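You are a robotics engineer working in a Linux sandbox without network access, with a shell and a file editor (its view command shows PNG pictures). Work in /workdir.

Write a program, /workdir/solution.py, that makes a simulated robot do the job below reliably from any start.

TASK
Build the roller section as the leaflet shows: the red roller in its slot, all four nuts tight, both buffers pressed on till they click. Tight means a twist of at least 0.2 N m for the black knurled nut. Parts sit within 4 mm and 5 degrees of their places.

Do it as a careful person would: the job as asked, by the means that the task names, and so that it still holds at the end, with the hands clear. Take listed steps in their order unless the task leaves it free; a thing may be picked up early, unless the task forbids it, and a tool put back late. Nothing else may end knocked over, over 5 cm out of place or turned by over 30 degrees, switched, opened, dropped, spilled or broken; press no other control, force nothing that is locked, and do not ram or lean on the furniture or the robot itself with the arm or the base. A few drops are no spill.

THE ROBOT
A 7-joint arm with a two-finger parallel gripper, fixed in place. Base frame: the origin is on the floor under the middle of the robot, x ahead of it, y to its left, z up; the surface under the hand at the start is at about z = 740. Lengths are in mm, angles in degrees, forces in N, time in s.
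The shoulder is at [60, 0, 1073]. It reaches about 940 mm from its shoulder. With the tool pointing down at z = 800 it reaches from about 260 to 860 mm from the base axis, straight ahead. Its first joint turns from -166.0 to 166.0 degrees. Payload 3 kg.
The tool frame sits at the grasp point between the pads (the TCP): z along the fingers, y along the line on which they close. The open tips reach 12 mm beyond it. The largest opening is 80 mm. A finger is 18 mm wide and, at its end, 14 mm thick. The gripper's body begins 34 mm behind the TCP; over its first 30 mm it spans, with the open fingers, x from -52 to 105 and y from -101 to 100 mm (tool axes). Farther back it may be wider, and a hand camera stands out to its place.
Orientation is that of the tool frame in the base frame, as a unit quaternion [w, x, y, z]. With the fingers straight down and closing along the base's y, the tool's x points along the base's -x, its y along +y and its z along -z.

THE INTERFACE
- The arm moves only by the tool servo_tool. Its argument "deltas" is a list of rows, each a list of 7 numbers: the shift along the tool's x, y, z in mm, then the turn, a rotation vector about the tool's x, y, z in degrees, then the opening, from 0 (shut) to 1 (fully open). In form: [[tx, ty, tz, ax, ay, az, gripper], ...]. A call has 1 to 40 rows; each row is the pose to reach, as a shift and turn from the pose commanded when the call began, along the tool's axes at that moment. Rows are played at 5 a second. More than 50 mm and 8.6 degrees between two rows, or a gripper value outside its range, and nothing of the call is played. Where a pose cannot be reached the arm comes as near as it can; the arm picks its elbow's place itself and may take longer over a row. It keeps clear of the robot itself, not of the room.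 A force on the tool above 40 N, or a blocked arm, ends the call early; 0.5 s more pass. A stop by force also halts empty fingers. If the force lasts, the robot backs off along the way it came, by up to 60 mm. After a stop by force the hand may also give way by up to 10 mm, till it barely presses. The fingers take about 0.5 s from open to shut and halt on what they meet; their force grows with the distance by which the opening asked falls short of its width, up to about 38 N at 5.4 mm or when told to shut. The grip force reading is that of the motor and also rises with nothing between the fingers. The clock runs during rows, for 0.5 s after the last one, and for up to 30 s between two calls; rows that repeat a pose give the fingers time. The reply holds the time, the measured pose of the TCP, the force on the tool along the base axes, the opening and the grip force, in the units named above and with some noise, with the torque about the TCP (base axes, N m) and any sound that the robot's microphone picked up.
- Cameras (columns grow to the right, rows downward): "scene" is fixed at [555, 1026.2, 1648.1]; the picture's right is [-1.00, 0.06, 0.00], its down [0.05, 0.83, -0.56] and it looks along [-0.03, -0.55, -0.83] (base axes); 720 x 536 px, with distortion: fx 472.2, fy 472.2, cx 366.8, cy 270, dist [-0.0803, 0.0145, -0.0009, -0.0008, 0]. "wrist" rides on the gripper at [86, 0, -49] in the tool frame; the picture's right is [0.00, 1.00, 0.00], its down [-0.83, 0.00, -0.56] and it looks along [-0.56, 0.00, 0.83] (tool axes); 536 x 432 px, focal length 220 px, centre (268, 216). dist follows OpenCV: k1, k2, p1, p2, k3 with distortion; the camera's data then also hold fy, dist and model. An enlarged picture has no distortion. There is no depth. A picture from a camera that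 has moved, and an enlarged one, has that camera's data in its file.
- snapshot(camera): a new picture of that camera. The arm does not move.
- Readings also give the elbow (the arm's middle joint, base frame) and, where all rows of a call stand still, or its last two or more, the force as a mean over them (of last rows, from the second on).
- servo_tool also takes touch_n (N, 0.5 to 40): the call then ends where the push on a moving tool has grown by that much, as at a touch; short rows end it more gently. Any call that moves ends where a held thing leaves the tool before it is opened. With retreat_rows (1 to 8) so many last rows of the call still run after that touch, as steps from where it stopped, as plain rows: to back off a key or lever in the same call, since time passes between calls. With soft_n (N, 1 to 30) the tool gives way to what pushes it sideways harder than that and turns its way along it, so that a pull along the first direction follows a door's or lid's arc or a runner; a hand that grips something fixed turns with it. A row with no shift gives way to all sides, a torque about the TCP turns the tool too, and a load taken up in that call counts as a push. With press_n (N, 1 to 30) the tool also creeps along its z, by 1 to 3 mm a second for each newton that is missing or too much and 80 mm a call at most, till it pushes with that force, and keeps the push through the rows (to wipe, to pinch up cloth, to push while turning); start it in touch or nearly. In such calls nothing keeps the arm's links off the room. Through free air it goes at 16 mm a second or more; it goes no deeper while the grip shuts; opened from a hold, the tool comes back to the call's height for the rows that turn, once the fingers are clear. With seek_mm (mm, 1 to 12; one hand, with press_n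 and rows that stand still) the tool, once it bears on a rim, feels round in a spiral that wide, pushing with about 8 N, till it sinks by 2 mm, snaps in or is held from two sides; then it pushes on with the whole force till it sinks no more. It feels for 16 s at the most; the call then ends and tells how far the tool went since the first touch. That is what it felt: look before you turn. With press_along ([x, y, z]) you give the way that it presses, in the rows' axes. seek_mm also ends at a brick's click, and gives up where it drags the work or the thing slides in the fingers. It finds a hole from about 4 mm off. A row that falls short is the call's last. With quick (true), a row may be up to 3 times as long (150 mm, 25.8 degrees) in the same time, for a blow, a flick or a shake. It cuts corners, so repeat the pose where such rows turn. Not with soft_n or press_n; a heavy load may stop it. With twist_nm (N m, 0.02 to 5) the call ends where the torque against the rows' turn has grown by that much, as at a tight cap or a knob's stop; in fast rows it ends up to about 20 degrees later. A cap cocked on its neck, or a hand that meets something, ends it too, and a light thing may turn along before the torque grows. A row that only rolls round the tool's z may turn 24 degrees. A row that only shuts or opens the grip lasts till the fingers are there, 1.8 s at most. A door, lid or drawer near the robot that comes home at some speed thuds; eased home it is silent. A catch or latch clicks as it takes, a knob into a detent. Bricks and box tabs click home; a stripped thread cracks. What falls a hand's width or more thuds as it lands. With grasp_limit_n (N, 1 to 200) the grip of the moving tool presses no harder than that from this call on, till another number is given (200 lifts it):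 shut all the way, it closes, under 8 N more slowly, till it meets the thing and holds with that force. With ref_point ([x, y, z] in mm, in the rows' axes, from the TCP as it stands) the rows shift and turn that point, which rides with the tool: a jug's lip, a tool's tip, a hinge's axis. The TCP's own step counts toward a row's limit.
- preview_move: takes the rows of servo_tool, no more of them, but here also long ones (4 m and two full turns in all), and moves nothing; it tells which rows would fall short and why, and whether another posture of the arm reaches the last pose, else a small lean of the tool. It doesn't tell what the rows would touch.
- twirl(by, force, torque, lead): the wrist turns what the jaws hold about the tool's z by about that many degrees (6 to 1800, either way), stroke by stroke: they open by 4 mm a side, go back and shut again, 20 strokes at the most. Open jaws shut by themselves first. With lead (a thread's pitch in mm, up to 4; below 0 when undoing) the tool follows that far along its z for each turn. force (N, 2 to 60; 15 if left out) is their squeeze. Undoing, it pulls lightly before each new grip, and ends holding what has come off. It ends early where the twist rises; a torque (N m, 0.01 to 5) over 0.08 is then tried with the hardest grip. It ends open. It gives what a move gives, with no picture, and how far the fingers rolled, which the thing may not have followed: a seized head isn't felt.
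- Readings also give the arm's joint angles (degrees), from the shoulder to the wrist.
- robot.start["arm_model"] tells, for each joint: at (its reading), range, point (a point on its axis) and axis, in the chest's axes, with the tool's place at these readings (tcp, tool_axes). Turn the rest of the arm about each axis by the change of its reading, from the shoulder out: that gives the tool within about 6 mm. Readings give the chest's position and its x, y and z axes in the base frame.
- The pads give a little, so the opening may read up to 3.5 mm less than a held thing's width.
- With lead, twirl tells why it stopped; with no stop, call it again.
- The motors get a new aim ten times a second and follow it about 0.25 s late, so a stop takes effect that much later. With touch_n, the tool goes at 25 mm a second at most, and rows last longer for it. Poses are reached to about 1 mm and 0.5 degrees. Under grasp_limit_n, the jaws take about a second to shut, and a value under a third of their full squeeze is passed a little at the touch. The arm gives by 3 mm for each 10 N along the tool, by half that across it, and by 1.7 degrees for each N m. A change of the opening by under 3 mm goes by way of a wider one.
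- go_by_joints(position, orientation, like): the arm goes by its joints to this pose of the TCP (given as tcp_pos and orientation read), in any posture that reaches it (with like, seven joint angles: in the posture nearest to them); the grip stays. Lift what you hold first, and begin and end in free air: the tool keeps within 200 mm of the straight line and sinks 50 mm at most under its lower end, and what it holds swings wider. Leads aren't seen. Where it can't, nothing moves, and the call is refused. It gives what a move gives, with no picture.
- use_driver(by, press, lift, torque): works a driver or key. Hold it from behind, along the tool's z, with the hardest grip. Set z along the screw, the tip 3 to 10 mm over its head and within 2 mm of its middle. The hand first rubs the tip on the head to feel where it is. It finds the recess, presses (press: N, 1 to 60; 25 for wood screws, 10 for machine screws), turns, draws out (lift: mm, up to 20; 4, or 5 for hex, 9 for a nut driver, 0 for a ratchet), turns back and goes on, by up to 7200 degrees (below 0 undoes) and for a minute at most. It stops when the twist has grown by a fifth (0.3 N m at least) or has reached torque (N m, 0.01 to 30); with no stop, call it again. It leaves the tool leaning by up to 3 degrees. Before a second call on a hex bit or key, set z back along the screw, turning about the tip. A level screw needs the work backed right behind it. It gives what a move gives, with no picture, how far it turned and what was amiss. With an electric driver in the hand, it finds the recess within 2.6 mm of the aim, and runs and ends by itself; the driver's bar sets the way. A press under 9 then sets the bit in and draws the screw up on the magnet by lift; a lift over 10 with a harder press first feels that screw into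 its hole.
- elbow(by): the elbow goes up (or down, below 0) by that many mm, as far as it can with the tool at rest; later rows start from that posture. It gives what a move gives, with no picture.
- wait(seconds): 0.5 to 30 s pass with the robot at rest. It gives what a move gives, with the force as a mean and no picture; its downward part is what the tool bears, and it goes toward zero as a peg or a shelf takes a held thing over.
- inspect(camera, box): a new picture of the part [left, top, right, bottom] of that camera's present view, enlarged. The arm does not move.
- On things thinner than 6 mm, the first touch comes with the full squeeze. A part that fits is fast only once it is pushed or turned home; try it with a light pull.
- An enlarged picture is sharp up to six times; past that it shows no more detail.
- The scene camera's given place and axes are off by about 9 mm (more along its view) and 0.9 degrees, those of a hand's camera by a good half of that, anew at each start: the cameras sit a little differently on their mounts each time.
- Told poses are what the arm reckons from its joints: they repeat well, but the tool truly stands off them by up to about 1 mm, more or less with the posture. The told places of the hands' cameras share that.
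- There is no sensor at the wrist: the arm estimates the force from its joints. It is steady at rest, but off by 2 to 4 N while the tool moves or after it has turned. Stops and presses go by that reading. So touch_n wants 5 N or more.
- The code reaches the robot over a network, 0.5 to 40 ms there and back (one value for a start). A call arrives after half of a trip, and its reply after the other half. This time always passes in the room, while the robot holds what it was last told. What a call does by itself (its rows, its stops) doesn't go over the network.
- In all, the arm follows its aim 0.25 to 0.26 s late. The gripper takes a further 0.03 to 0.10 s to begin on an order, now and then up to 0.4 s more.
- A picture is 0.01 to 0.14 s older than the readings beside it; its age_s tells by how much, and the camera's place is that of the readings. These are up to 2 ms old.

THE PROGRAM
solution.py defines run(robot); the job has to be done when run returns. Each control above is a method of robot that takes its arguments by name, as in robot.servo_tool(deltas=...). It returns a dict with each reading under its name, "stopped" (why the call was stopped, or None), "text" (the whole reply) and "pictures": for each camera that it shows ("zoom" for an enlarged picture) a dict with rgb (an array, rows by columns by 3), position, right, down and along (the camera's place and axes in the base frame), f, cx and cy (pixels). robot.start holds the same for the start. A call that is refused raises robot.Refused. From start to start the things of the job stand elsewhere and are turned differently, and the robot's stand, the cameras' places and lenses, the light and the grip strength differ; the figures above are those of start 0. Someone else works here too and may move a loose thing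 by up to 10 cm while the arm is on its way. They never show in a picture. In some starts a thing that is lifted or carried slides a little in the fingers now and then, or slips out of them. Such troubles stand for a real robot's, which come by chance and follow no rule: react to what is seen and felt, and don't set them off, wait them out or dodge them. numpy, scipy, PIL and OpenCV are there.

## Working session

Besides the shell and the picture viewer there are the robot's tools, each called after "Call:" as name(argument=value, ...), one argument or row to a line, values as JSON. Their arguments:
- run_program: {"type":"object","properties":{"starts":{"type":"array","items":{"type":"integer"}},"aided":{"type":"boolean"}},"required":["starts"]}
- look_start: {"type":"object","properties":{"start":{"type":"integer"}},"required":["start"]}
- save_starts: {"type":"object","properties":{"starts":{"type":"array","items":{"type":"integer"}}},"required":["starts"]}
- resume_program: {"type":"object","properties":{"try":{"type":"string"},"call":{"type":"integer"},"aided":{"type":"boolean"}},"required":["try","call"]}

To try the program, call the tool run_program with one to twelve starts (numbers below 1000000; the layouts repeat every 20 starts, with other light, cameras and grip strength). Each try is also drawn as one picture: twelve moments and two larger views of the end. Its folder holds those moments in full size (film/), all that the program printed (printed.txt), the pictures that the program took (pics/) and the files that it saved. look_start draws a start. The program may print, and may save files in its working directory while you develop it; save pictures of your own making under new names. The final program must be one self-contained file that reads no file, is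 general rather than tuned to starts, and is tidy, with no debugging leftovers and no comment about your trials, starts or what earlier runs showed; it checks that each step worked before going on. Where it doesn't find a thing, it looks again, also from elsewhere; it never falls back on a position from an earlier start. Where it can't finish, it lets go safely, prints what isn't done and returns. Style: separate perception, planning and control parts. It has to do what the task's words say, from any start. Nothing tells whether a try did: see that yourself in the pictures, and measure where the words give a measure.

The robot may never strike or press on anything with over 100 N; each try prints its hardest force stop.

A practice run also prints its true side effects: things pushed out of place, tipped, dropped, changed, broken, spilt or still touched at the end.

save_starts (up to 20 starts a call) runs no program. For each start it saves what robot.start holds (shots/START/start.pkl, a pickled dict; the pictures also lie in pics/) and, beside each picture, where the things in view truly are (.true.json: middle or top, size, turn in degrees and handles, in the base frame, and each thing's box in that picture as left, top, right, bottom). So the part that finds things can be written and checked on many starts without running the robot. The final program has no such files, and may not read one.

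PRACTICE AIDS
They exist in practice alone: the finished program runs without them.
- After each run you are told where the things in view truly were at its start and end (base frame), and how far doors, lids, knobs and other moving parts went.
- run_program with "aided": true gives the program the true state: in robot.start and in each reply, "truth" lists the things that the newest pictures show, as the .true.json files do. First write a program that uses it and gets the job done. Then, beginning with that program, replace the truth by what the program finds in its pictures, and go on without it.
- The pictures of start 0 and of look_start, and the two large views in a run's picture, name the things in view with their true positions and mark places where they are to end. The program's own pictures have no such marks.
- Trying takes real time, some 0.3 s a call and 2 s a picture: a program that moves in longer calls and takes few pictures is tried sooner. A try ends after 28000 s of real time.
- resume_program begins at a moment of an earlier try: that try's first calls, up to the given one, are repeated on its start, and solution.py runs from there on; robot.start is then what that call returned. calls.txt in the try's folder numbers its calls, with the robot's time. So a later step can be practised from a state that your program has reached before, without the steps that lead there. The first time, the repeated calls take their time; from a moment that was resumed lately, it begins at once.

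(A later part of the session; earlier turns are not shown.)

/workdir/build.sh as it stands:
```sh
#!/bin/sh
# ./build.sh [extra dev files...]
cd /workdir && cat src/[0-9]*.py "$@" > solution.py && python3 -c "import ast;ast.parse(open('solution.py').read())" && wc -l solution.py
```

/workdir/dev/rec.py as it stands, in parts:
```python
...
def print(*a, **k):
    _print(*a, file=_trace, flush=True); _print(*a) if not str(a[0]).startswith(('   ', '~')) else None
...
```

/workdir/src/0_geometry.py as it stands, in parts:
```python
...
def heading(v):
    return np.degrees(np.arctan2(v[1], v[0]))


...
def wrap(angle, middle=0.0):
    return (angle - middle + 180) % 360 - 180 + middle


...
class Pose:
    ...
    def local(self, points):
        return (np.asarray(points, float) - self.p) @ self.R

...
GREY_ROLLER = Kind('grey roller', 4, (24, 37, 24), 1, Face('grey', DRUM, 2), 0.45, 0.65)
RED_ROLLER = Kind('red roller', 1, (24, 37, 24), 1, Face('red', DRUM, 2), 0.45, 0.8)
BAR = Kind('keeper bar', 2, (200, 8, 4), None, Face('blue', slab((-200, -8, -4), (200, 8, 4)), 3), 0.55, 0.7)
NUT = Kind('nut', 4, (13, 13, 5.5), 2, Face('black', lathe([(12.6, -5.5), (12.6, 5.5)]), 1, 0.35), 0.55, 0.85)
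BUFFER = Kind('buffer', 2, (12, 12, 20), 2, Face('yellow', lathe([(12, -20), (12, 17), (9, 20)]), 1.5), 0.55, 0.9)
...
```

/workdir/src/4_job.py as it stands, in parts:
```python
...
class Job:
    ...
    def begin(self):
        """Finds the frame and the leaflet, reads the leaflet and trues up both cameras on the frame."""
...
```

```bash
cd /workdir && cat > dev/probe.py <<'E'


def run(robot):
    import time
    t0 = time.time()
    truth = robot.start['truth']
    truth = truth['things'] if isinstance(truth, dict) else truth
    job = Job(robot)
    try:
        job.begin()
    except job.troubles as trouble:
        print('FIRST BEGIN FAILED', trouble)
        job.begin()
    w = job.world
    red = next(s for s in job.seats if s.kind is RED_ROLLER)
    names = {'grey drum roller': GREY_ROLLER, 'red brake roller': RED_ROLLER, 'blue keeper bar': BAR, 'black knurled nut': NUT, 'yellow end buffer': BUFFER}
    errs = []
    for t in truth:
        k = names.get(t['name'])
        if k:
            errs.append((round(min([np.linalg.norm(p.pose.p - t['centre']) for p in w.loose if p.kind is k], default=999)), k.name))
        elif t['name'] == 'leaflet':
            lf = np.round(w.leaflet.local(np.array(t['centre']))), round(wrap(heading(w.leaflet.x) - t['yaw'], 0))
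    print('PROBE red', np.round(red.pose.p), 'worst', sorted(errs)[::-1][:3], 'n', len(errs), len(w.loose), 'minseen', round(min(p.seen for p in w.loose), 2), 'leaflet', lf, 'real', round(time.time() - t0))
E
grep -n "^def wrap" -A4 src/0_geometry.py; ./build.sh dev/probe.py
```

```text
53:def wrap(angle, middle=0.0):
54-    return (angle - middle + 180) % 360 - 180 + middle
55-
56-
57-def angle_between(a, b):
1995 solution.py
```

Call:
run_program(
  starts=[600010,600111,600212,600313,600415,600516,600617,600718,600819,600901,601007,601114],
  aided=true,
)

```text
start 600010: the program ran to its end; ended at 46 s after 29 calls; force stops 0; side effects: none; picture: runs/080_start600010/film.png
truly, at the start (base frame, mm): grey drum roller middle [695.0, 90.0, 770.0], turned 135.0 degrees; grey drum roller middle [599.0, 186.0, 770.0], turned 135.0 degrees; grey drum roller middle [827.0, 170.0, 770.0], turned 135.0 degrees; red brake roller middle [647.0, 138.0, 770.0], turned 135.0 degrees; grey drum roller middle [779.0, 218.0, 770.0], turned 135.0 degrees; blue keeper bar middle [437.0, 414.0, 758.0], turned 138.0 degrees; blue keeper bar middle [395.0, 370.0, 758.0], turned 135.0 degrees; black knurled nut middle [367.0, 664.0, 753.0], turned 139.0 degrees; black knurled nut middle [319.0, 716.0, 753.0], turned 153.0 degrees; yellow end buffer middle [288.0, 751.0, 768.0], turned 133.0 degrees; black knurled nut middle [340.0, 629.0, 753.0], turned 135.0 degrees; black knurled nut middle [301.0, 668.0, 753.0], turned 135.0 degrees; yellow end buffer middle [259.0, 706.0, 768.0], turned 137.0 degrees; leaflet middle [313.0, 254.0, 873.0], turned 132.0 degrees
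truly, at the end (base frame, mm): grey drum roller middle [695.0, 90.0, 770.0], turned 135.0 degrees; grey drum roller middle [599.0, 186.0, 770.0], turned 135.0 degrees; grey drum roller middle [827.0, 170.0, 770.0], turned 135.0 degrees; red brake roller middle [647.0, 138.0, 770.0], turned 135.0 degrees; grey drum roller middle [779.0, 218.0, 770.0], turned 135.0 degrees; blue keeper bar middle [437.0, 414.0, 758.0], turned 138.0 degrees; blue keeper bar middle [395.0, 370.0, 758.0], turned 135.0 degrees; black knurled nut middle [367.0, 664.0, 753.0], turned 139.0 degrees; black knurled nut middle [319.0, 716.0, 753.0], turned 153.0 degrees; yellow end buffer middle [288.0, 751.0, 768.0], turned 133.0 degrees; black knurled nut middle [340.0, 629.0, 753.0], turned 135.0 degrees; black knurled nut middle [301.0, 668.0, 753.0], turned 135.0 degrees; yellow end buffer middle [259.0, 706.0, 768.0], turned 137.0 degrees; leaflet middle [313.0, 254.0, 873.0], turned 132.0 degrees
PROBE red [513. 484. 782.] worst [(3, 'keeper bar'), (2, 'nut'), (2, 'buffer')] n 13 13 minseen 0.77 leaflet (array([ -0.,  96., 133.]), 0) real 95

start 600111: the program ran to its end; ended at 46 s after 29 calls; force stops 0; side effects: none; picture: runs/080_start600111/film.png
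truly, at the start (base frame, mm): grey drum roller middle [695.0, 90.0, 770.0], turned 135.0 degrees; grey drum roller middle [599.0, 186.0, 770.0], turned 135.0 degrees; grey drum roller middle [827.0, 170.0, 770.0], turned 135.0 degrees; red brake roller middle [647.0, 138.0, 770.0], turned 135.0 degrees; grey drum roller middle [779.0, 218.0, 770.0], turned 135.0 degrees; blue keeper bar middle [445.0, 422.0, 758.0], turned 134.0 degrees; blue keeper bar middle [388.0, 369.0, 758.0], turned 133.0 degrees; black knurled nut middle [383.0, 671.0, 753.0], turned 135.0 degrees; black knurled nut middle [338.0, 690.0, 753.0], turned 135.0 degrees; yellow end buffer middle [319.0, 746.0, 768.0], turned 139.0 degrees; black knurled nut middle [351.0, 642.0, 753.0], turned 133.0 degrees; black knurled nut middle [279.0, 679.0, 753.0], turned 123.0 degrees; yellow end buffer middle [258.0, 723.0, 768.0], turned 138.0 degrees; leaflet middle [336.0, 215.0, 873.0], turned 135.0 degrees
truly, at the end (base frame, mm): grey drum roller middle [695.0, 90.0, 770.0], turned 135.0 degrees; grey drum roller middle [599.0, 186.0, 770.0], turned 135.0 degrees; grey drum roller middle [827.0, 170.0, 770.0], turned 135.0 degrees; red brake roller middle [647.0, 138.0, 770.0], turned 135.0 degrees; grey drum roller middle [779.0, 218.0, 770.0], turned 135.0 degrees; blue keeper bar middle [445.0, 422.0, 758.0], turned 134.0 degrees; blue keeper bar middle [388.0, 369.0, 758.0], turned 133.0 degrees; black knurled nut middle [383.0, 671.0, 753.0], turned 135.0 degrees; black knurled nut middle [338.0, 690.0, 753.0], turned 135.0 degrees; yellow end buffer middle [319.0, 746.0, 768.0], turned 139.0 degrees; black knurled nut middle [351.0, 642.0, 753.0], turned 133.0 degrees; black knurled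 nut middle [279.0, 679.0, 753.0], turned 123.0 degrees; yellow end buffer middle [258.0, 723.0, 768.0], turned 138.0 degrees; leaflet middle [336.0, 215.0, 873.0], turned 135.0 degrees
PROBE red [513. 484. 782.] worst [(3, 'keeper bar'), (2, 'nut'), (2, 'nut')] n 13 13 minseen 0.7 leaflet (array([ -0.,  95., 133.]), 0) real 96

start 600212: the program ran to its end; ended at 44 s after 28 calls; force stops 0; side effects: none; picture: runs/080_start600212/film.png
truly, at the start (base frame, mm): grey drum roller middle [695.0, 90.0, 770.0], turned 135.0 degrees; grey drum roller middle [599.0, 186.0, 770.0], turned 135.0 degrees; grey drum roller middle [827.0, 170.0, 770.0], turned 135.0 degrees; red brake roller middle [647.0, 138.0, 770.0], turned 135.0 degrees; grey drum roller middle [779.0, 218.0, 770.0], turned 135.0 degrees; blue keeper bar middle [396.0, 440.0, 758.0], turned 133.0 degrees; blue keeper bar middle [367.0, 394.0, 758.0], turned 133.0 degrees; black knurled nut middle [383.0, 672.0, 753.0], turned 136.0 degrees; black knurled nut middle [329.0, 704.0, 753.0], turned 131.0 degrees; yellow end buffer middle [294.0, 737.0, 768.0], turned 137.0 degrees; black knurled nut middle [340.0, 629.0, 753.0], turned 135.0 degrees; black knurled nut middle [302.0, 668.0, 753.0], turned 132.0 degrees; yellow end buffer middle [261.0, 708.0, 768.0], turned 135.0 degrees; leaflet middle [314.0, 250.0, 873.0], turned 134.0 degrees
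truly, at the end (base frame, mm): grey drum roller middle [695.0, 90.0, 770.0], turned 135.0 degrees; grey drum roller middle [599.0, 186.0, 770.0], turned 135.0 degrees; grey drum roller middle [827.0, 170.0, 770.0], turned 135.0 degrees; red brake roller middle [647.0, 138.0, 770.0], turned 135.0 degrees; grey drum roller middle [779.0, 218.0, 770.0], turned 135.0 degrees; blue keeper bar middle [396.0, 440.0, 758.0], turned 133.0 degrees; blue keeper bar middle [367.0, 394.0, 758.0], turned 133.0 degrees; black knurled nut middle [383.0, 672.0, 753.0], turned 136.0 degrees; black knurled nut middle [329.0, 704.0, 753.0], turned 131.0 degrees; yellow end buffer middle [294.0, 737.0, 768.0], turned 137.0 degrees; black knurled nut middle [340.0, 629.0, 753.0], turned 135.0 degrees; black knurled nut middle [302.0, 668.0, 753.0], turned 132.0 degrees; yellow end buffer middle [261.0, 708.0, 768.0], turned 135.0 degrees; leaflet middle [314.0, 250.0, 873.0], turned 134.0 degrees
PROBE red [513. 484. 782.] worst [(2, 'nut'), (2, 'nut'), (2, 'nut')] n 13 13 minseen 0.75 leaflet (array([ -3.,  94., 133.]), 0) real 94

start 600313: the program ran to its end; ended at 45 s after 28 calls; force stops 0; side effects: none; picture: runs/080_start600313/film.png
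truly, at the start (base frame, mm): grey drum roller middle [695.0, 90.0, 770.0], turned 135.0 degrees; grey drum roller middle [599.0, 186.0, 770.0], turned 135.0 degrees; grey drum roller middle [827.0, 170.0, 770.0], turned 135.0 degrees; red brake roller middle [647.0, 138.0, 770.0], turned 135.0 degrees; grey drum roller middle [779.0, 218.0, 770.0], turned 135.0 degrees; blue keeper bar middle [420.0, 411.0, 758.0], turned 137.0 degrees; blue keeper bar middle [346.0, 378.0, 748.0], turned 133.0 degrees; black knurled nut middle [380.0, 654.0, 753.0], turned 131.0 degrees; black knurled nut middle [341.0, 693.0, 753.0], turned 122.0 degrees; yellow end buffer middle [303.0, 748.0, 768.0], turned 125.0 degrees; black knurled nut middle [340.0, 629.0, 753.0], turned 135.0 degrees; black knurled nut middle [284.0, 672.0, 753.0], turned 135.0 degrees; yellow end buffer middle [246.0, 713.0, 768.0], turned 136.0 degrees; leaflet middle [323.0, 230.0, 873.0], turned 135.0 degrees
truly, at the end (base frame, mm): grey drum roller middle [695.0, 90.0, 770.0], turned 135.0 degrees; grey drum roller middle [599.0, 186.0, 770.0], turned 135.0 degrees; grey drum roller middle [827.0, 170.0, 770.0], turned 135.0 degrees; red brake roller middle [647.0, 138.0, 770.0], turned 135.0 degrees; grey drum roller middle [779.0, 218.0, 770.0], turned 135.0 degrees; blue keeper bar middle [420.0, 411.0, 758.0], turned 137.0 degrees; blue keeper bar middle [346.0, 378.0, 748.0], turned 133.0 degrees; black knurled nut middle [380.0, 654.0, 753.0], turned 131.0 degrees; black knurled nut middle [341.0, 693.0, 753.0], turned 122.0 degrees; yellow end buffer middle [303.0, 748.0, 768.0], turned 125.0 degrees; black knurled nut middle [340.0, 629.0, 753.0], turned 135.0 degrees; black knurled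 nut middle [284.0, 672.0, 753.0], turned 135.0 degrees; yellow end buffer middle [246.0, 713.0, 768.0], turned 136.0 degrees; leaflet middle [323.0, 230.0, 873.0], turned 135.0 degrees
PROBE red [514. 484. 782.] worst [(1, 'red roller'), (1, 'nut'), (1, 'nut')] n 13 13 minseen 0.68 leaflet (array([ -2.,  96., 133.]), 1) real 105

start 600415: the program ran to its end; ended at 47 s after 29 calls; force stops 0; side effects: none; picture: runs/080_start600415/film.png
truly, at the start (base frame, mm): grey drum roller middle [695.0, 90.0, 770.0], turned 135.0 degrees; grey drum roller middle [599.0, 186.0, 770.0], turned 135.0 degrees; grey drum roller middle [827.0, 170.0, 770.0], turned 135.0 degrees; red brake roller middle [647.0, 138.0, 770.0], turned 135.0 degrees; grey drum roller middle [779.0, 218.0, 770.0], turned 135.0 degrees; blue keeper bar middle [428.0, 411.0, 758.0], turned 138.0 degrees; blue keeper bar middle [378.0, 368.0, 753.0], turned 140.0 degrees; black knurled nut middle [369.0, 664.0, 753.0], turned 130.0 degrees; black knurled nut middle [343.0, 710.0, 753.0], turned 142.0 degrees; yellow end buffer middle [305.0, 748.0, 768.0], turned 160.0 degrees; black knurled nut middle [340.0, 629.0, 753.0], turned 135.0 degrees; black knurled nut middle [301.0, 668.0, 753.0], turned 135.0 degrees; yellow end buffer middle [278.0, 706.0, 768.0], turned 139.0 degrees; leaflet middle [370.0, 178.0, 873.0], turned 134.0 degrees
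truly, at the end (base frame, mm): grey drum roller middle [695.0, 90.0, 770.0], turned 135.0 degrees; grey drum roller middle [599.0, 186.0, 770.0], turned 135.0 degrees; grey drum roller middle [827.0, 170.0, 770.0], turned 135.0 degrees; red brake roller middle [647.0, 138.0, 770.0], turned 135.0 degrees; grey drum roller middle [779.0, 218.0, 770.0], turned 135.0 degrees; blue keeper bar middle [428.0, 411.0, 758.0], turned 138.0 degrees; blue keeper bar middle [378.0, 368.0, 753.0], turned 140.0 degrees; black knurled nut middle [369.0, 664.0, 753.0], turned 130.0 degrees; black knurled nut middle [343.0, 710.0, 753.0], turned 142.0 degrees; yellow end buffer middle [305.0, 748.0, 768.0], turned 160.0 degrees; black knurled nut middle [340.0, 629.0, 753.0], turned 135.0 degrees; black knurled nut middle [301.0, 668.0, 753.0], turned 135.0 degrees; yellow end buffer middle [278.0, 706.0, 768.0], turned 139.0 degrees; leaflet middle [370.0, 178.0, 873.0], turned 134.0 degrees
PROBE red [514. 482. 782.] worst [(10, 'keeper bar'), (3, 'red roller'), (3, 'grey roller')] n 13 13 minseen 0.67 leaflet (array([  1.,  95., 132.]), 0) real 98

start 600516: the program ran to its end; ended at 46 s after 29 calls; force stops 0; side effects: none; picture: runs/080_start600516/film.png
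truly, at the start (base frame, mm): grey drum roller middle [695.0, 90.0, 770.0], turned 135.0 degrees; grey drum roller middle [599.0, 186.0, 770.0], turned 135.0 degrees; grey drum roller middle [827.0, 170.0, 770.0], turned 135.0 degrees; red brake roller middle [647.0, 138.0, 770.0], turned 135.0 degrees; grey drum roller middle [779.0, 218.0, 770.0], turned 135.0 degrees; blue keeper bar middle [420.0, 415.0, 758.0], turned 132.0 degrees; blue keeper bar middle [376.0, 354.0, 748.0], turned 136.0 degrees; black knurled nut middle [381.0, 670.0, 753.0], turned 141.0 degrees; black knurled nut middle [333.0, 725.0, 753.0], turned 118.0 degrees; yellow end buffer middle [283.0, 750.0, 768.0], turned 137.0 degrees; black knurled nut middle [340.0, 629.0, 753.0], turned 135.0 degrees; black knurled nut middle [315.0, 675.0, 753.0], turned 139.0 degrees; yellow end buffer middle [261.0, 690.0, 768.0], turned 135.0 degrees; leaflet middle [340.0, 220.0, 873.0], turned 135.0 degrees
truly, at the end (base frame, mm): grey drum roller middle [695.0, 90.0, 770.0], turned 135.0 degrees; grey drum roller middle [599.0, 186.0, 770.0], turned 135.0 degrees; grey drum roller middle [827.0, 170.0, 770.0], turned 135.0 degrees; red brake roller middle [647.0, 138.0, 770.0], turned 135.0 degrees; grey drum roller middle [779.0, 218.0, 770.0], turned 135.0 degrees; blue keeper bar middle [420.0, 415.0, 758.0], turned 132.0 degrees; blue keeper bar middle [376.0, 354.0, 748.0], turned 136.0 degrees; black knurled nut middle [381.0, 670.0, 753.0], turned 141.0 degrees; black knurled nut middle [333.0, 725.0, 753.0], turned 118.0 degrees; yellow end buffer middle [283.0, 750.0, 768.0], turned 137.0 degrees; black knurled nut middle [340.0, 629.0, 753.0], turned 135.0 degrees; black knurled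 nut middle [315.0, 675.0, 753.0], turned 139.0 degrees; yellow end buffer middle [261.0, 690.0, 768.0], turned 135.0 degrees; leaflet middle [340.0, 220.0, 873.0], turned 135.0 degrees
PROBE red [514. 484. 782.] worst [(5, 'keeper bar'), (2, 'nut'), (2, 'nut')] n 13 13 minseen 0.65 leaflet (array([  1.,  95., 133.]), 0) real 100

start 600617: the program ran to its end; ended at 47 s after 29 calls; force stops 0; side effects: none; picture: runs/080_start600617/film.png
truly, at the start (base frame, mm): grey drum roller middle [695.0, 90.0, 770.0], turned 135.0 degrees; grey drum roller middle [599.0, 186.0, 770.0], turned 135.0 degrees; grey drum roller middle [827.0, 170.0, 770.0], turned 135.0 degrees; red brake roller middle [647.0, 138.0, 770.0], turned 135.0 degrees; grey drum roller middle [779.0, 218.0, 770.0], turned 135.0 degrees; blue keeper bar middle [430.0, 416.0, 758.0], turned 135.0 degrees; blue keeper bar middle [387.0, 374.0, 758.0], turned 132.0 degrees; black knurled nut middle [383.0, 671.0, 753.0], turned 135.0 degrees; black knurled nut middle [331.0, 725.0, 753.0], turned 117.0 degrees; yellow end buffer middle [305.0, 767.0, 768.0], turned 139.0 degrees; black knurled nut middle [340.0, 629.0, 753.0], turned 135.0 degrees; black knurled nut middle [291.0, 685.0, 753.0], turned 111.0 degrees; yellow end buffer middle [260.0, 726.0, 768.0], turned 137.0 degrees; leaflet middle [340.0, 220.0, 873.0], turned 135.0 degrees
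truly, at the end (base frame, mm): grey drum roller middle [695.0, 90.0, 770.0], turned 135.0 degrees; grey drum roller middle [599.0, 186.0, 770.0], turned 135.0 degrees; grey drum roller middle [827.0, 170.0, 770.0], turned 135.0 degrees; red brake roller middle [647.0, 138.0, 770.0], turned 135.0 degrees; grey drum roller middle [779.0, 218.0, 770.0], turned 135.0 degrees; blue keeper bar middle [430.0, 416.0, 758.0], turned 135.0 degrees; blue keeper bar middle [387.0, 374.0, 758.0], turned 132.0 degrees; black knurled nut middle [383.0, 671.0, 753.0], turned 135.0 degrees; black knurled nut middle [331.0, 725.0, 753.0], turned 117.0 degrees; yellow end buffer middle [305.0, 767.0, 768.0], turned 139.0 degrees; black knurled nut middle [340.0, 629.0, 753.0], turned 135.0 degrees; black knurled nut middle [291.0, 685.0, 753.0], turned 111.0 degrees; yellow end buffer middle [260.0, 726.0, 768.0], turned 137.0 degrees; leaflet middle [340.0, 220.0, 873.0], turned 135.0 degrees
PROBE red [514. 484. 782.] worst [(3, 'keeper bar'), (2, 'nut'), (2, 'nut')] n 13 13 minseen 0.73 leaflet (array([ -4.,  98., 128.]), 1) real 104

start 600718: the program ran to its end; ended at 45 s after 28 calls; force stops 0; side effects: none; picture: runs/080_start600718/film.png
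truly, at the start (base frame, mm): grey drum roller middle [695.0, 90.0, 770.0], turned 135.0 degrees; grey drum roller middle [599.0, 186.0, 770.0], turned 135.0 degrees; grey drum roller middle [827.0, 170.0, 770.0], turned 135.0 degrees; red brake roller middle [647.0, 138.0, 770.0], turned 135.0 degrees; grey drum roller middle [779.0, 218.0, 770.0], turned 135.0 degrees; blue keeper bar middle [400.0, 431.0, 758.0], turned 134.0 degrees; blue keeper bar middle [357.0, 383.0, 752.0], turned 138.0 degrees; black knurled nut middle [377.0, 653.0, 753.0], turned 132.0 degrees; black knurled nut middle [345.0, 685.0, 753.0], turned 129.0 degrees; yellow end buffer middle [289.0, 745.0, 768.0], turned 134.0 degrees; black knurled nut middle [340.0, 629.0, 753.0], turned 135.0 degrees; black knurled nut middle [301.0, 668.0, 753.0], turned 135.0 degrees; yellow end buffer middle [260.0, 692.0, 768.0], turned 142.0 degrees; leaflet middle [351.0, 201.0, 873.0], turned 135.0 degrees
truly, at the end (base frame, mm): grey drum roller middle [695.0, 90.0, 770.0], turned 135.0 degrees; grey drum roller middle [599.0, 186.0, 770.0], turned 135.0 degrees; grey drum roller middle [827.0, 170.0, 770.0], turned 135.0 degrees; red brake roller middle [647.0, 138.0, 770.0], turned 135.0 degrees; grey drum roller middle [779.0, 218.0, 770.0], turned 135.0 degrees; blue keeper bar middle [400.0, 431.0, 758.0], turned 134.0 degrees; blue keeper bar middle [357.0, 383.0, 752.0], turned 138.0 degrees; black knurled nut middle [377.0, 653.0, 753.0], turned 132.0 degrees; black knurled nut middle [345.0, 685.0, 753.0], turned 129.0 degrees; yellow end buffer middle [289.0, 745.0, 768.0], turned 134.0 degrees; black knurled nut middle [340.0, 629.0, 753.0], turned 135.0 degrees; black knurled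 nut middle [301.0, 668.0, 753.0], turned 135.0 degrees; yellow end buffer middle [260.0, 692.0, 768.0], turned 142.0 degrees; leaflet middle [351.0, 201.0, 873.0], turned 135.0 degrees
PROBE red [514. 484. 782.] worst [(1, 'red roller'), (1, 'nut'), (1, 'nut')] n 13 13 minseen 0.72 leaflet (array([  3.,  95., 132.]), 0) real 79

start 600819: the program ran to its end; ended at 46 s after 30 calls; force stops 0; side effects: none; picture: runs/080_start600819/film.png
truly, at the start (base frame, mm): grey drum roller middle [695.0, 90.0, 770.0], turned 135.0 degrees; grey drum roller middle [599.0, 186.0, 770.0], turned 135.0 degrees; grey drum roller middle [827.0, 170.0, 770.0], turned 135.0 degrees; red brake roller middle [647.0, 138.0, 770.0], turned 135.0 degrees; grey drum roller middle [779.0, 218.0, 770.0], turned 135.0 degrees; blue keeper bar middle [420.0, 408.0, 758.0], turned 135.0 degrees; blue keeper bar middle [393.0, 341.0, 744.0], turned 134.0 degrees; black knurled nut middle [397.0, 679.0, 753.0], turned 135.0 degrees; black knurled nut middle [357.0, 701.0, 753.0], turned 138.0 degrees; yellow end buffer middle [302.0, 770.0, 768.0], turned 140.0 degrees; black knurled nut middle [351.0, 642.0, 753.0], turned 127.0 degrees; black knurled nut middle [317.0, 675.0, 753.0], turned 132.0 degrees; yellow end buffer middle [279.0, 727.0, 768.0], turned 131.0 degrees; leaflet middle [340.0, 220.0, 873.0], turned 135.0 degrees
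truly, at the end (base frame, mm): grey drum roller middle [695.0, 90.0, 770.0], turned 135.0 degrees; grey drum roller middle [599.0, 186.0, 770.0], turned 135.0 degrees; grey drum roller middle [827.0, 170.0, 770.0], turned 135.0 degrees; red brake roller middle [647.0, 138.0, 770.0], turned 135.0 degrees; grey drum roller middle [779.0, 218.0, 770.0], turned 135.0 degrees; blue keeper bar middle [420.0, 408.0, 758.0], turned 135.0 degrees; blue keeper bar middle [393.0, 341.0, 744.0], turned 134.0 degrees; black knurled nut middle [397.0, 679.0, 753.0], turned 135.0 degrees; black knurled nut middle [357.0, 701.0, 753.0], turned 138.0 degrees; yellow end buffer middle [302.0, 770.0, 768.0], turned 140.0 degrees; black knurled nut middle [351.0, 642.0, 753.0], turned 127.0 degrees; black knurled nut middle [317.0, 675.0, 753.0], turned 132.0 degrees; yellow end buffer middle [279.0, 727.0, 768.0], turned 131.0 degrees; leaflet middle [340.0, 220.0, 873.0], turned 135.0 degrees
PROBE red [514. 483. 782.] worst [(2, 'red roller'), (2, 'nut'), (2, 'nut')] n 13 13 minseen 0.8 leaflet (array([  2.,  95., 133.]), 0) real 79

start 600901: the program crashed; ended at 46 s after 30 calls; force stops 0; side effects: none; picture: runs/080_start600901/film.png
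truly, at the start (base frame, mm): grey drum roller middle [555.0, -428.0, 770.0], turned 90.0 degrees; grey drum roller middle [555.0, -292.0, 770.0], turned 90.0 degrees; grey drum roller middle [705.0, -464.0, 770.0], turned 90.0 degrees; red brake roller middle [555.0, -360.0, 770.0], turned 90.0 degrees; grey drum roller middle [705.0, -396.0, 770.0], turned 90.0 degrees; blue keeper bar middle [591.0, 23.0, 758.0], turned 87.0 degrees; blue keeper bar middle [535.0, 29.0, 758.0], turned 88.0 degrees; black knurled nut middle [754.0, 217.0, 753.0], turned 85.0 degrees; black knurled nut middle [729.0, 274.0, 753.0], turned 95.0 degrees; yellow end buffer middle [758.0, 325.0, 768.0], turned 81.0 degrees; black knurled nut middle [702.0, 206.0, 753.0], turned 91.0 degrees; black knurled nut middle [685.0, 260.0, 753.0], turned 90.0 degrees; yellow end buffer middle [692.0, 330.0, 768.0], turned 83.0 degrees
truly, at the end (base frame, mm): grey drum roller middle [555.0, -428.0, 770.0], turned 90.0 degrees; grey drum roller middle [555.0, -292.0, 770.0], turned 90.0 degrees; grey drum roller middle [705.0, -464.0, 770.0], turned 90.0 degrees; red brake roller middle [555.0, -360.0, 770.0], turned 90.0 degrees; grey drum roller middle [705.0, -396.0, 770.0], turned 90.0 degrees; blue keeper bar middle [591.0, 23.0, 758.0], turned 87.0 degrees; blue keeper bar middle [535.0, 29.0, 758.0], turned 88.0 degrees; black knurled nut middle [754.0, 217.0, 753.0], turned 85.0 degrees; black knurled nut middle [729.0, 274.0, 753.0], turned 95.0 degrees; yellow end buffer middle [758.0, 325.0, 768.0], turned 81.0 degrees; black knurled nut middle [702.0, 206.0, 753.0], turned 91.0 degrees; black knurled nut middle [685.0, 260.0, 753.0], turned 90.0 degrees; yellow end buffer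 middle [692.0, 330.0, 768.0], turned 83.0 degrees; leaflet middle [392.0, -70.0, 873.0], turned 89.0 degrees
Traceback (most recent call last):
  File "solution.py", line 1995, in run
    print('PROBE red', np.round(red.pose.p), 'worst', sorted(errs)[::-1][:3], 'n', len(errs), len(w.loose), 'minseen', round(min(p.seen for p in w.loose), 2), 'leaflet', lf, 'real', round(time.time() - t0))
                                                                                                                                                                          ^^
UnboundLocalError: cannot access local variable 'lf' where it is not associated with a value

start 601007: the program ran to its end; ended at 47 s after 31 calls; force stops 0; side effects: none; picture: runs/080_start601007/film.png
truly, at the start (base frame, mm): grey drum roller middle [555.0, -428.0, 770.0], turned 90.0 degrees; grey drum roller middle [555.0, -292.0, 770.0], turned 90.0 degrees; grey drum roller middle [705.0, -464.0, 770.0], turned 90.0 degrees; red brake roller middle [555.0, -360.0, 770.0], turned 90.0 degrees; grey drum roller middle [705.0, -396.0, 770.0], turned 90.0 degrees; blue keeper bar middle [589.0, -9.0, 758.0], turned 90.0 degrees; blue keeper bar middle [513.0, 21.0, 744.0], turned 91.0 degrees; black knurled nut middle [728.0, 214.0, 753.0], turned 95.0 degrees; black knurled nut middle [745.0, 260.0, 753.0], turned 90.0 degrees; yellow end buffer middle [759.0, 325.0, 768.0], turned 90.0 degrees; black knurled nut middle [685.0, 204.0, 753.0], turned 90.0 degrees; black knurled nut middle [685.0, 260.0, 753.0], turned 90.0 degrees; yellow end buffer middle [698.0, 306.0, 768.0], turned 112.0 degrees; leaflet middle [388.0, -67.0, 873.0], turned 90.0 degrees
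truly, at the end (base frame, mm): grey drum roller middle [555.0, -428.0, 770.0], turned 90.0 degrees; grey drum roller middle [555.0, -292.0, 770.0], turned 90.0 degrees; grey drum roller middle [705.0, -464.0, 770.0], turned 90.0 degrees; red brake roller middle [555.0, -360.0, 770.0], turned 90.0 degrees; grey drum roller middle [705.0, -396.0, 770.0], turned 90.0 degrees; blue keeper bar middle [589.0, -9.0, 758.0], turned 90.0 degrees; blue keeper bar middle [513.0, 21.0, 744.0], turned 91.0 degrees; black knurled nut middle [728.0, 214.0, 753.0], turned 95.0 degrees; black knurled nut middle [745.0, 260.0, 753.0], turned 90.0 degrees; yellow end buffer middle [759.0, 325.0, 768.0], turned 90.0 degrees; black knurled nut middle [685.0, 204.0, 753.0], turned 90.0 degrees; black knurled nut middle [685.0, 260.0, 753.0], turned 90.0 degrees; yellow end buffer middle [698.0, 306.0, 768.0], turned 112.0 degrees; leaflet middle [388.0, -67.0, 873.0], turned 90.0 degrees
PROBE red [705. -20. 782.] worst [(2, 'nut'), (2, 'nut'), (2, 'nut')] n 13 13 minseen 0.8 leaflet (array([ -4.,  99., 129.]), 0) real 81

start 601114: the program ran to its end; ended at 44 s after 28 calls; force stops 0; side effects: none; picture: runs/080_start601114/film.png
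truly, at the start (base frame, mm): grey drum roller middle [555.0, -428.0, 770.0], turned 90.0 degrees; grey drum roller middle [555.0, -292.0, 770.0], turned 90.0 degrees; grey drum roller middle [705.0, -464.0, 770.0], turned 90.0 degrees; red brake roller middle [555.0, -360.0, 770.0], turned 90.0 degrees; grey drum roller middle [705.0, -396.0, 770.0], turned 90.0 degrees; blue keeper bar middle [598.0, -10.0, 758.0], turned 90.0 degrees; blue keeper bar middle [551.0, -4.0, 758.0], turned 91.0 degrees; black knurled nut middle [732.0, 216.0, 753.0], turned 88.0 degrees; black knurled nut middle [745.0, 260.0, 753.0], turned 90.0 degrees; yellow end buffer middle [725.0, 303.0, 768.0], turned 90.0 degrees; black knurled nut middle [673.0, 218.0, 753.0], turned 86.0 degrees; black knurled nut middle [685.0, 260.0, 753.0], turned 90.0 degrees; yellow end buffer middle [670.0, 301.0, 768.0], turned 93.0 degrees; leaflet middle [396.0, -85.0, 873.0], turned 90.0 degrees
truly, at the end (base frame, mm): grey drum roller middle [555.0, -428.0, 770.0], turned 90.0 degrees; grey drum roller middle [555.0, -292.0, 770.0], turned 90.0 degrees; grey drum roller middle [705.0, -464.0, 770.0], turned 90.0 degrees; red brake roller middle [555.0, -360.0, 770.0], turned 90.0 degrees; grey drum roller middle [705.0, -396.0, 770.0], turned 90.0 degrees; blue keeper bar middle [598.0, -10.0, 758.0], turned 90.0 degrees; blue keeper bar middle [551.0, -4.0, 758.0], turned 91.0 degrees; black knurled nut middle [732.0, 216.0, 753.0], turned 88.0 degrees; black knurled nut middle [745.0, 260.0, 753.0], turned 90.0 degrees; yellow end buffer middle [725.0, 303.0, 768.0], turned 90.0 degrees; black knurled nut middle [673.0, 218.0, 753.0], turned 86.0 degrees; black knurled nut middle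 [685.0, 260.0, 753.0], turned 90.0 degrees; yellow end buffer middle [670.0, 301.0, 768.0], turned 93.0 degrees; leaflet middle [396.0, -85.0, 873.0], turned 90.0 degrees
PROBE red [705. -21. 782.] worst [(3, 'keeper bar'), (2, 'nut'), (2, 'nut')] n 13 13 minseen 0.63 leaflet (array([ -0.,  97., 132.]), 0) real 131
```

```bash
cd /workdir && sed -i 's/    errs = \[\]/    errs, lf = [], None/' dev/probe.py && ./build.sh dev/probe.py
```

```text
1995 solution.py
```

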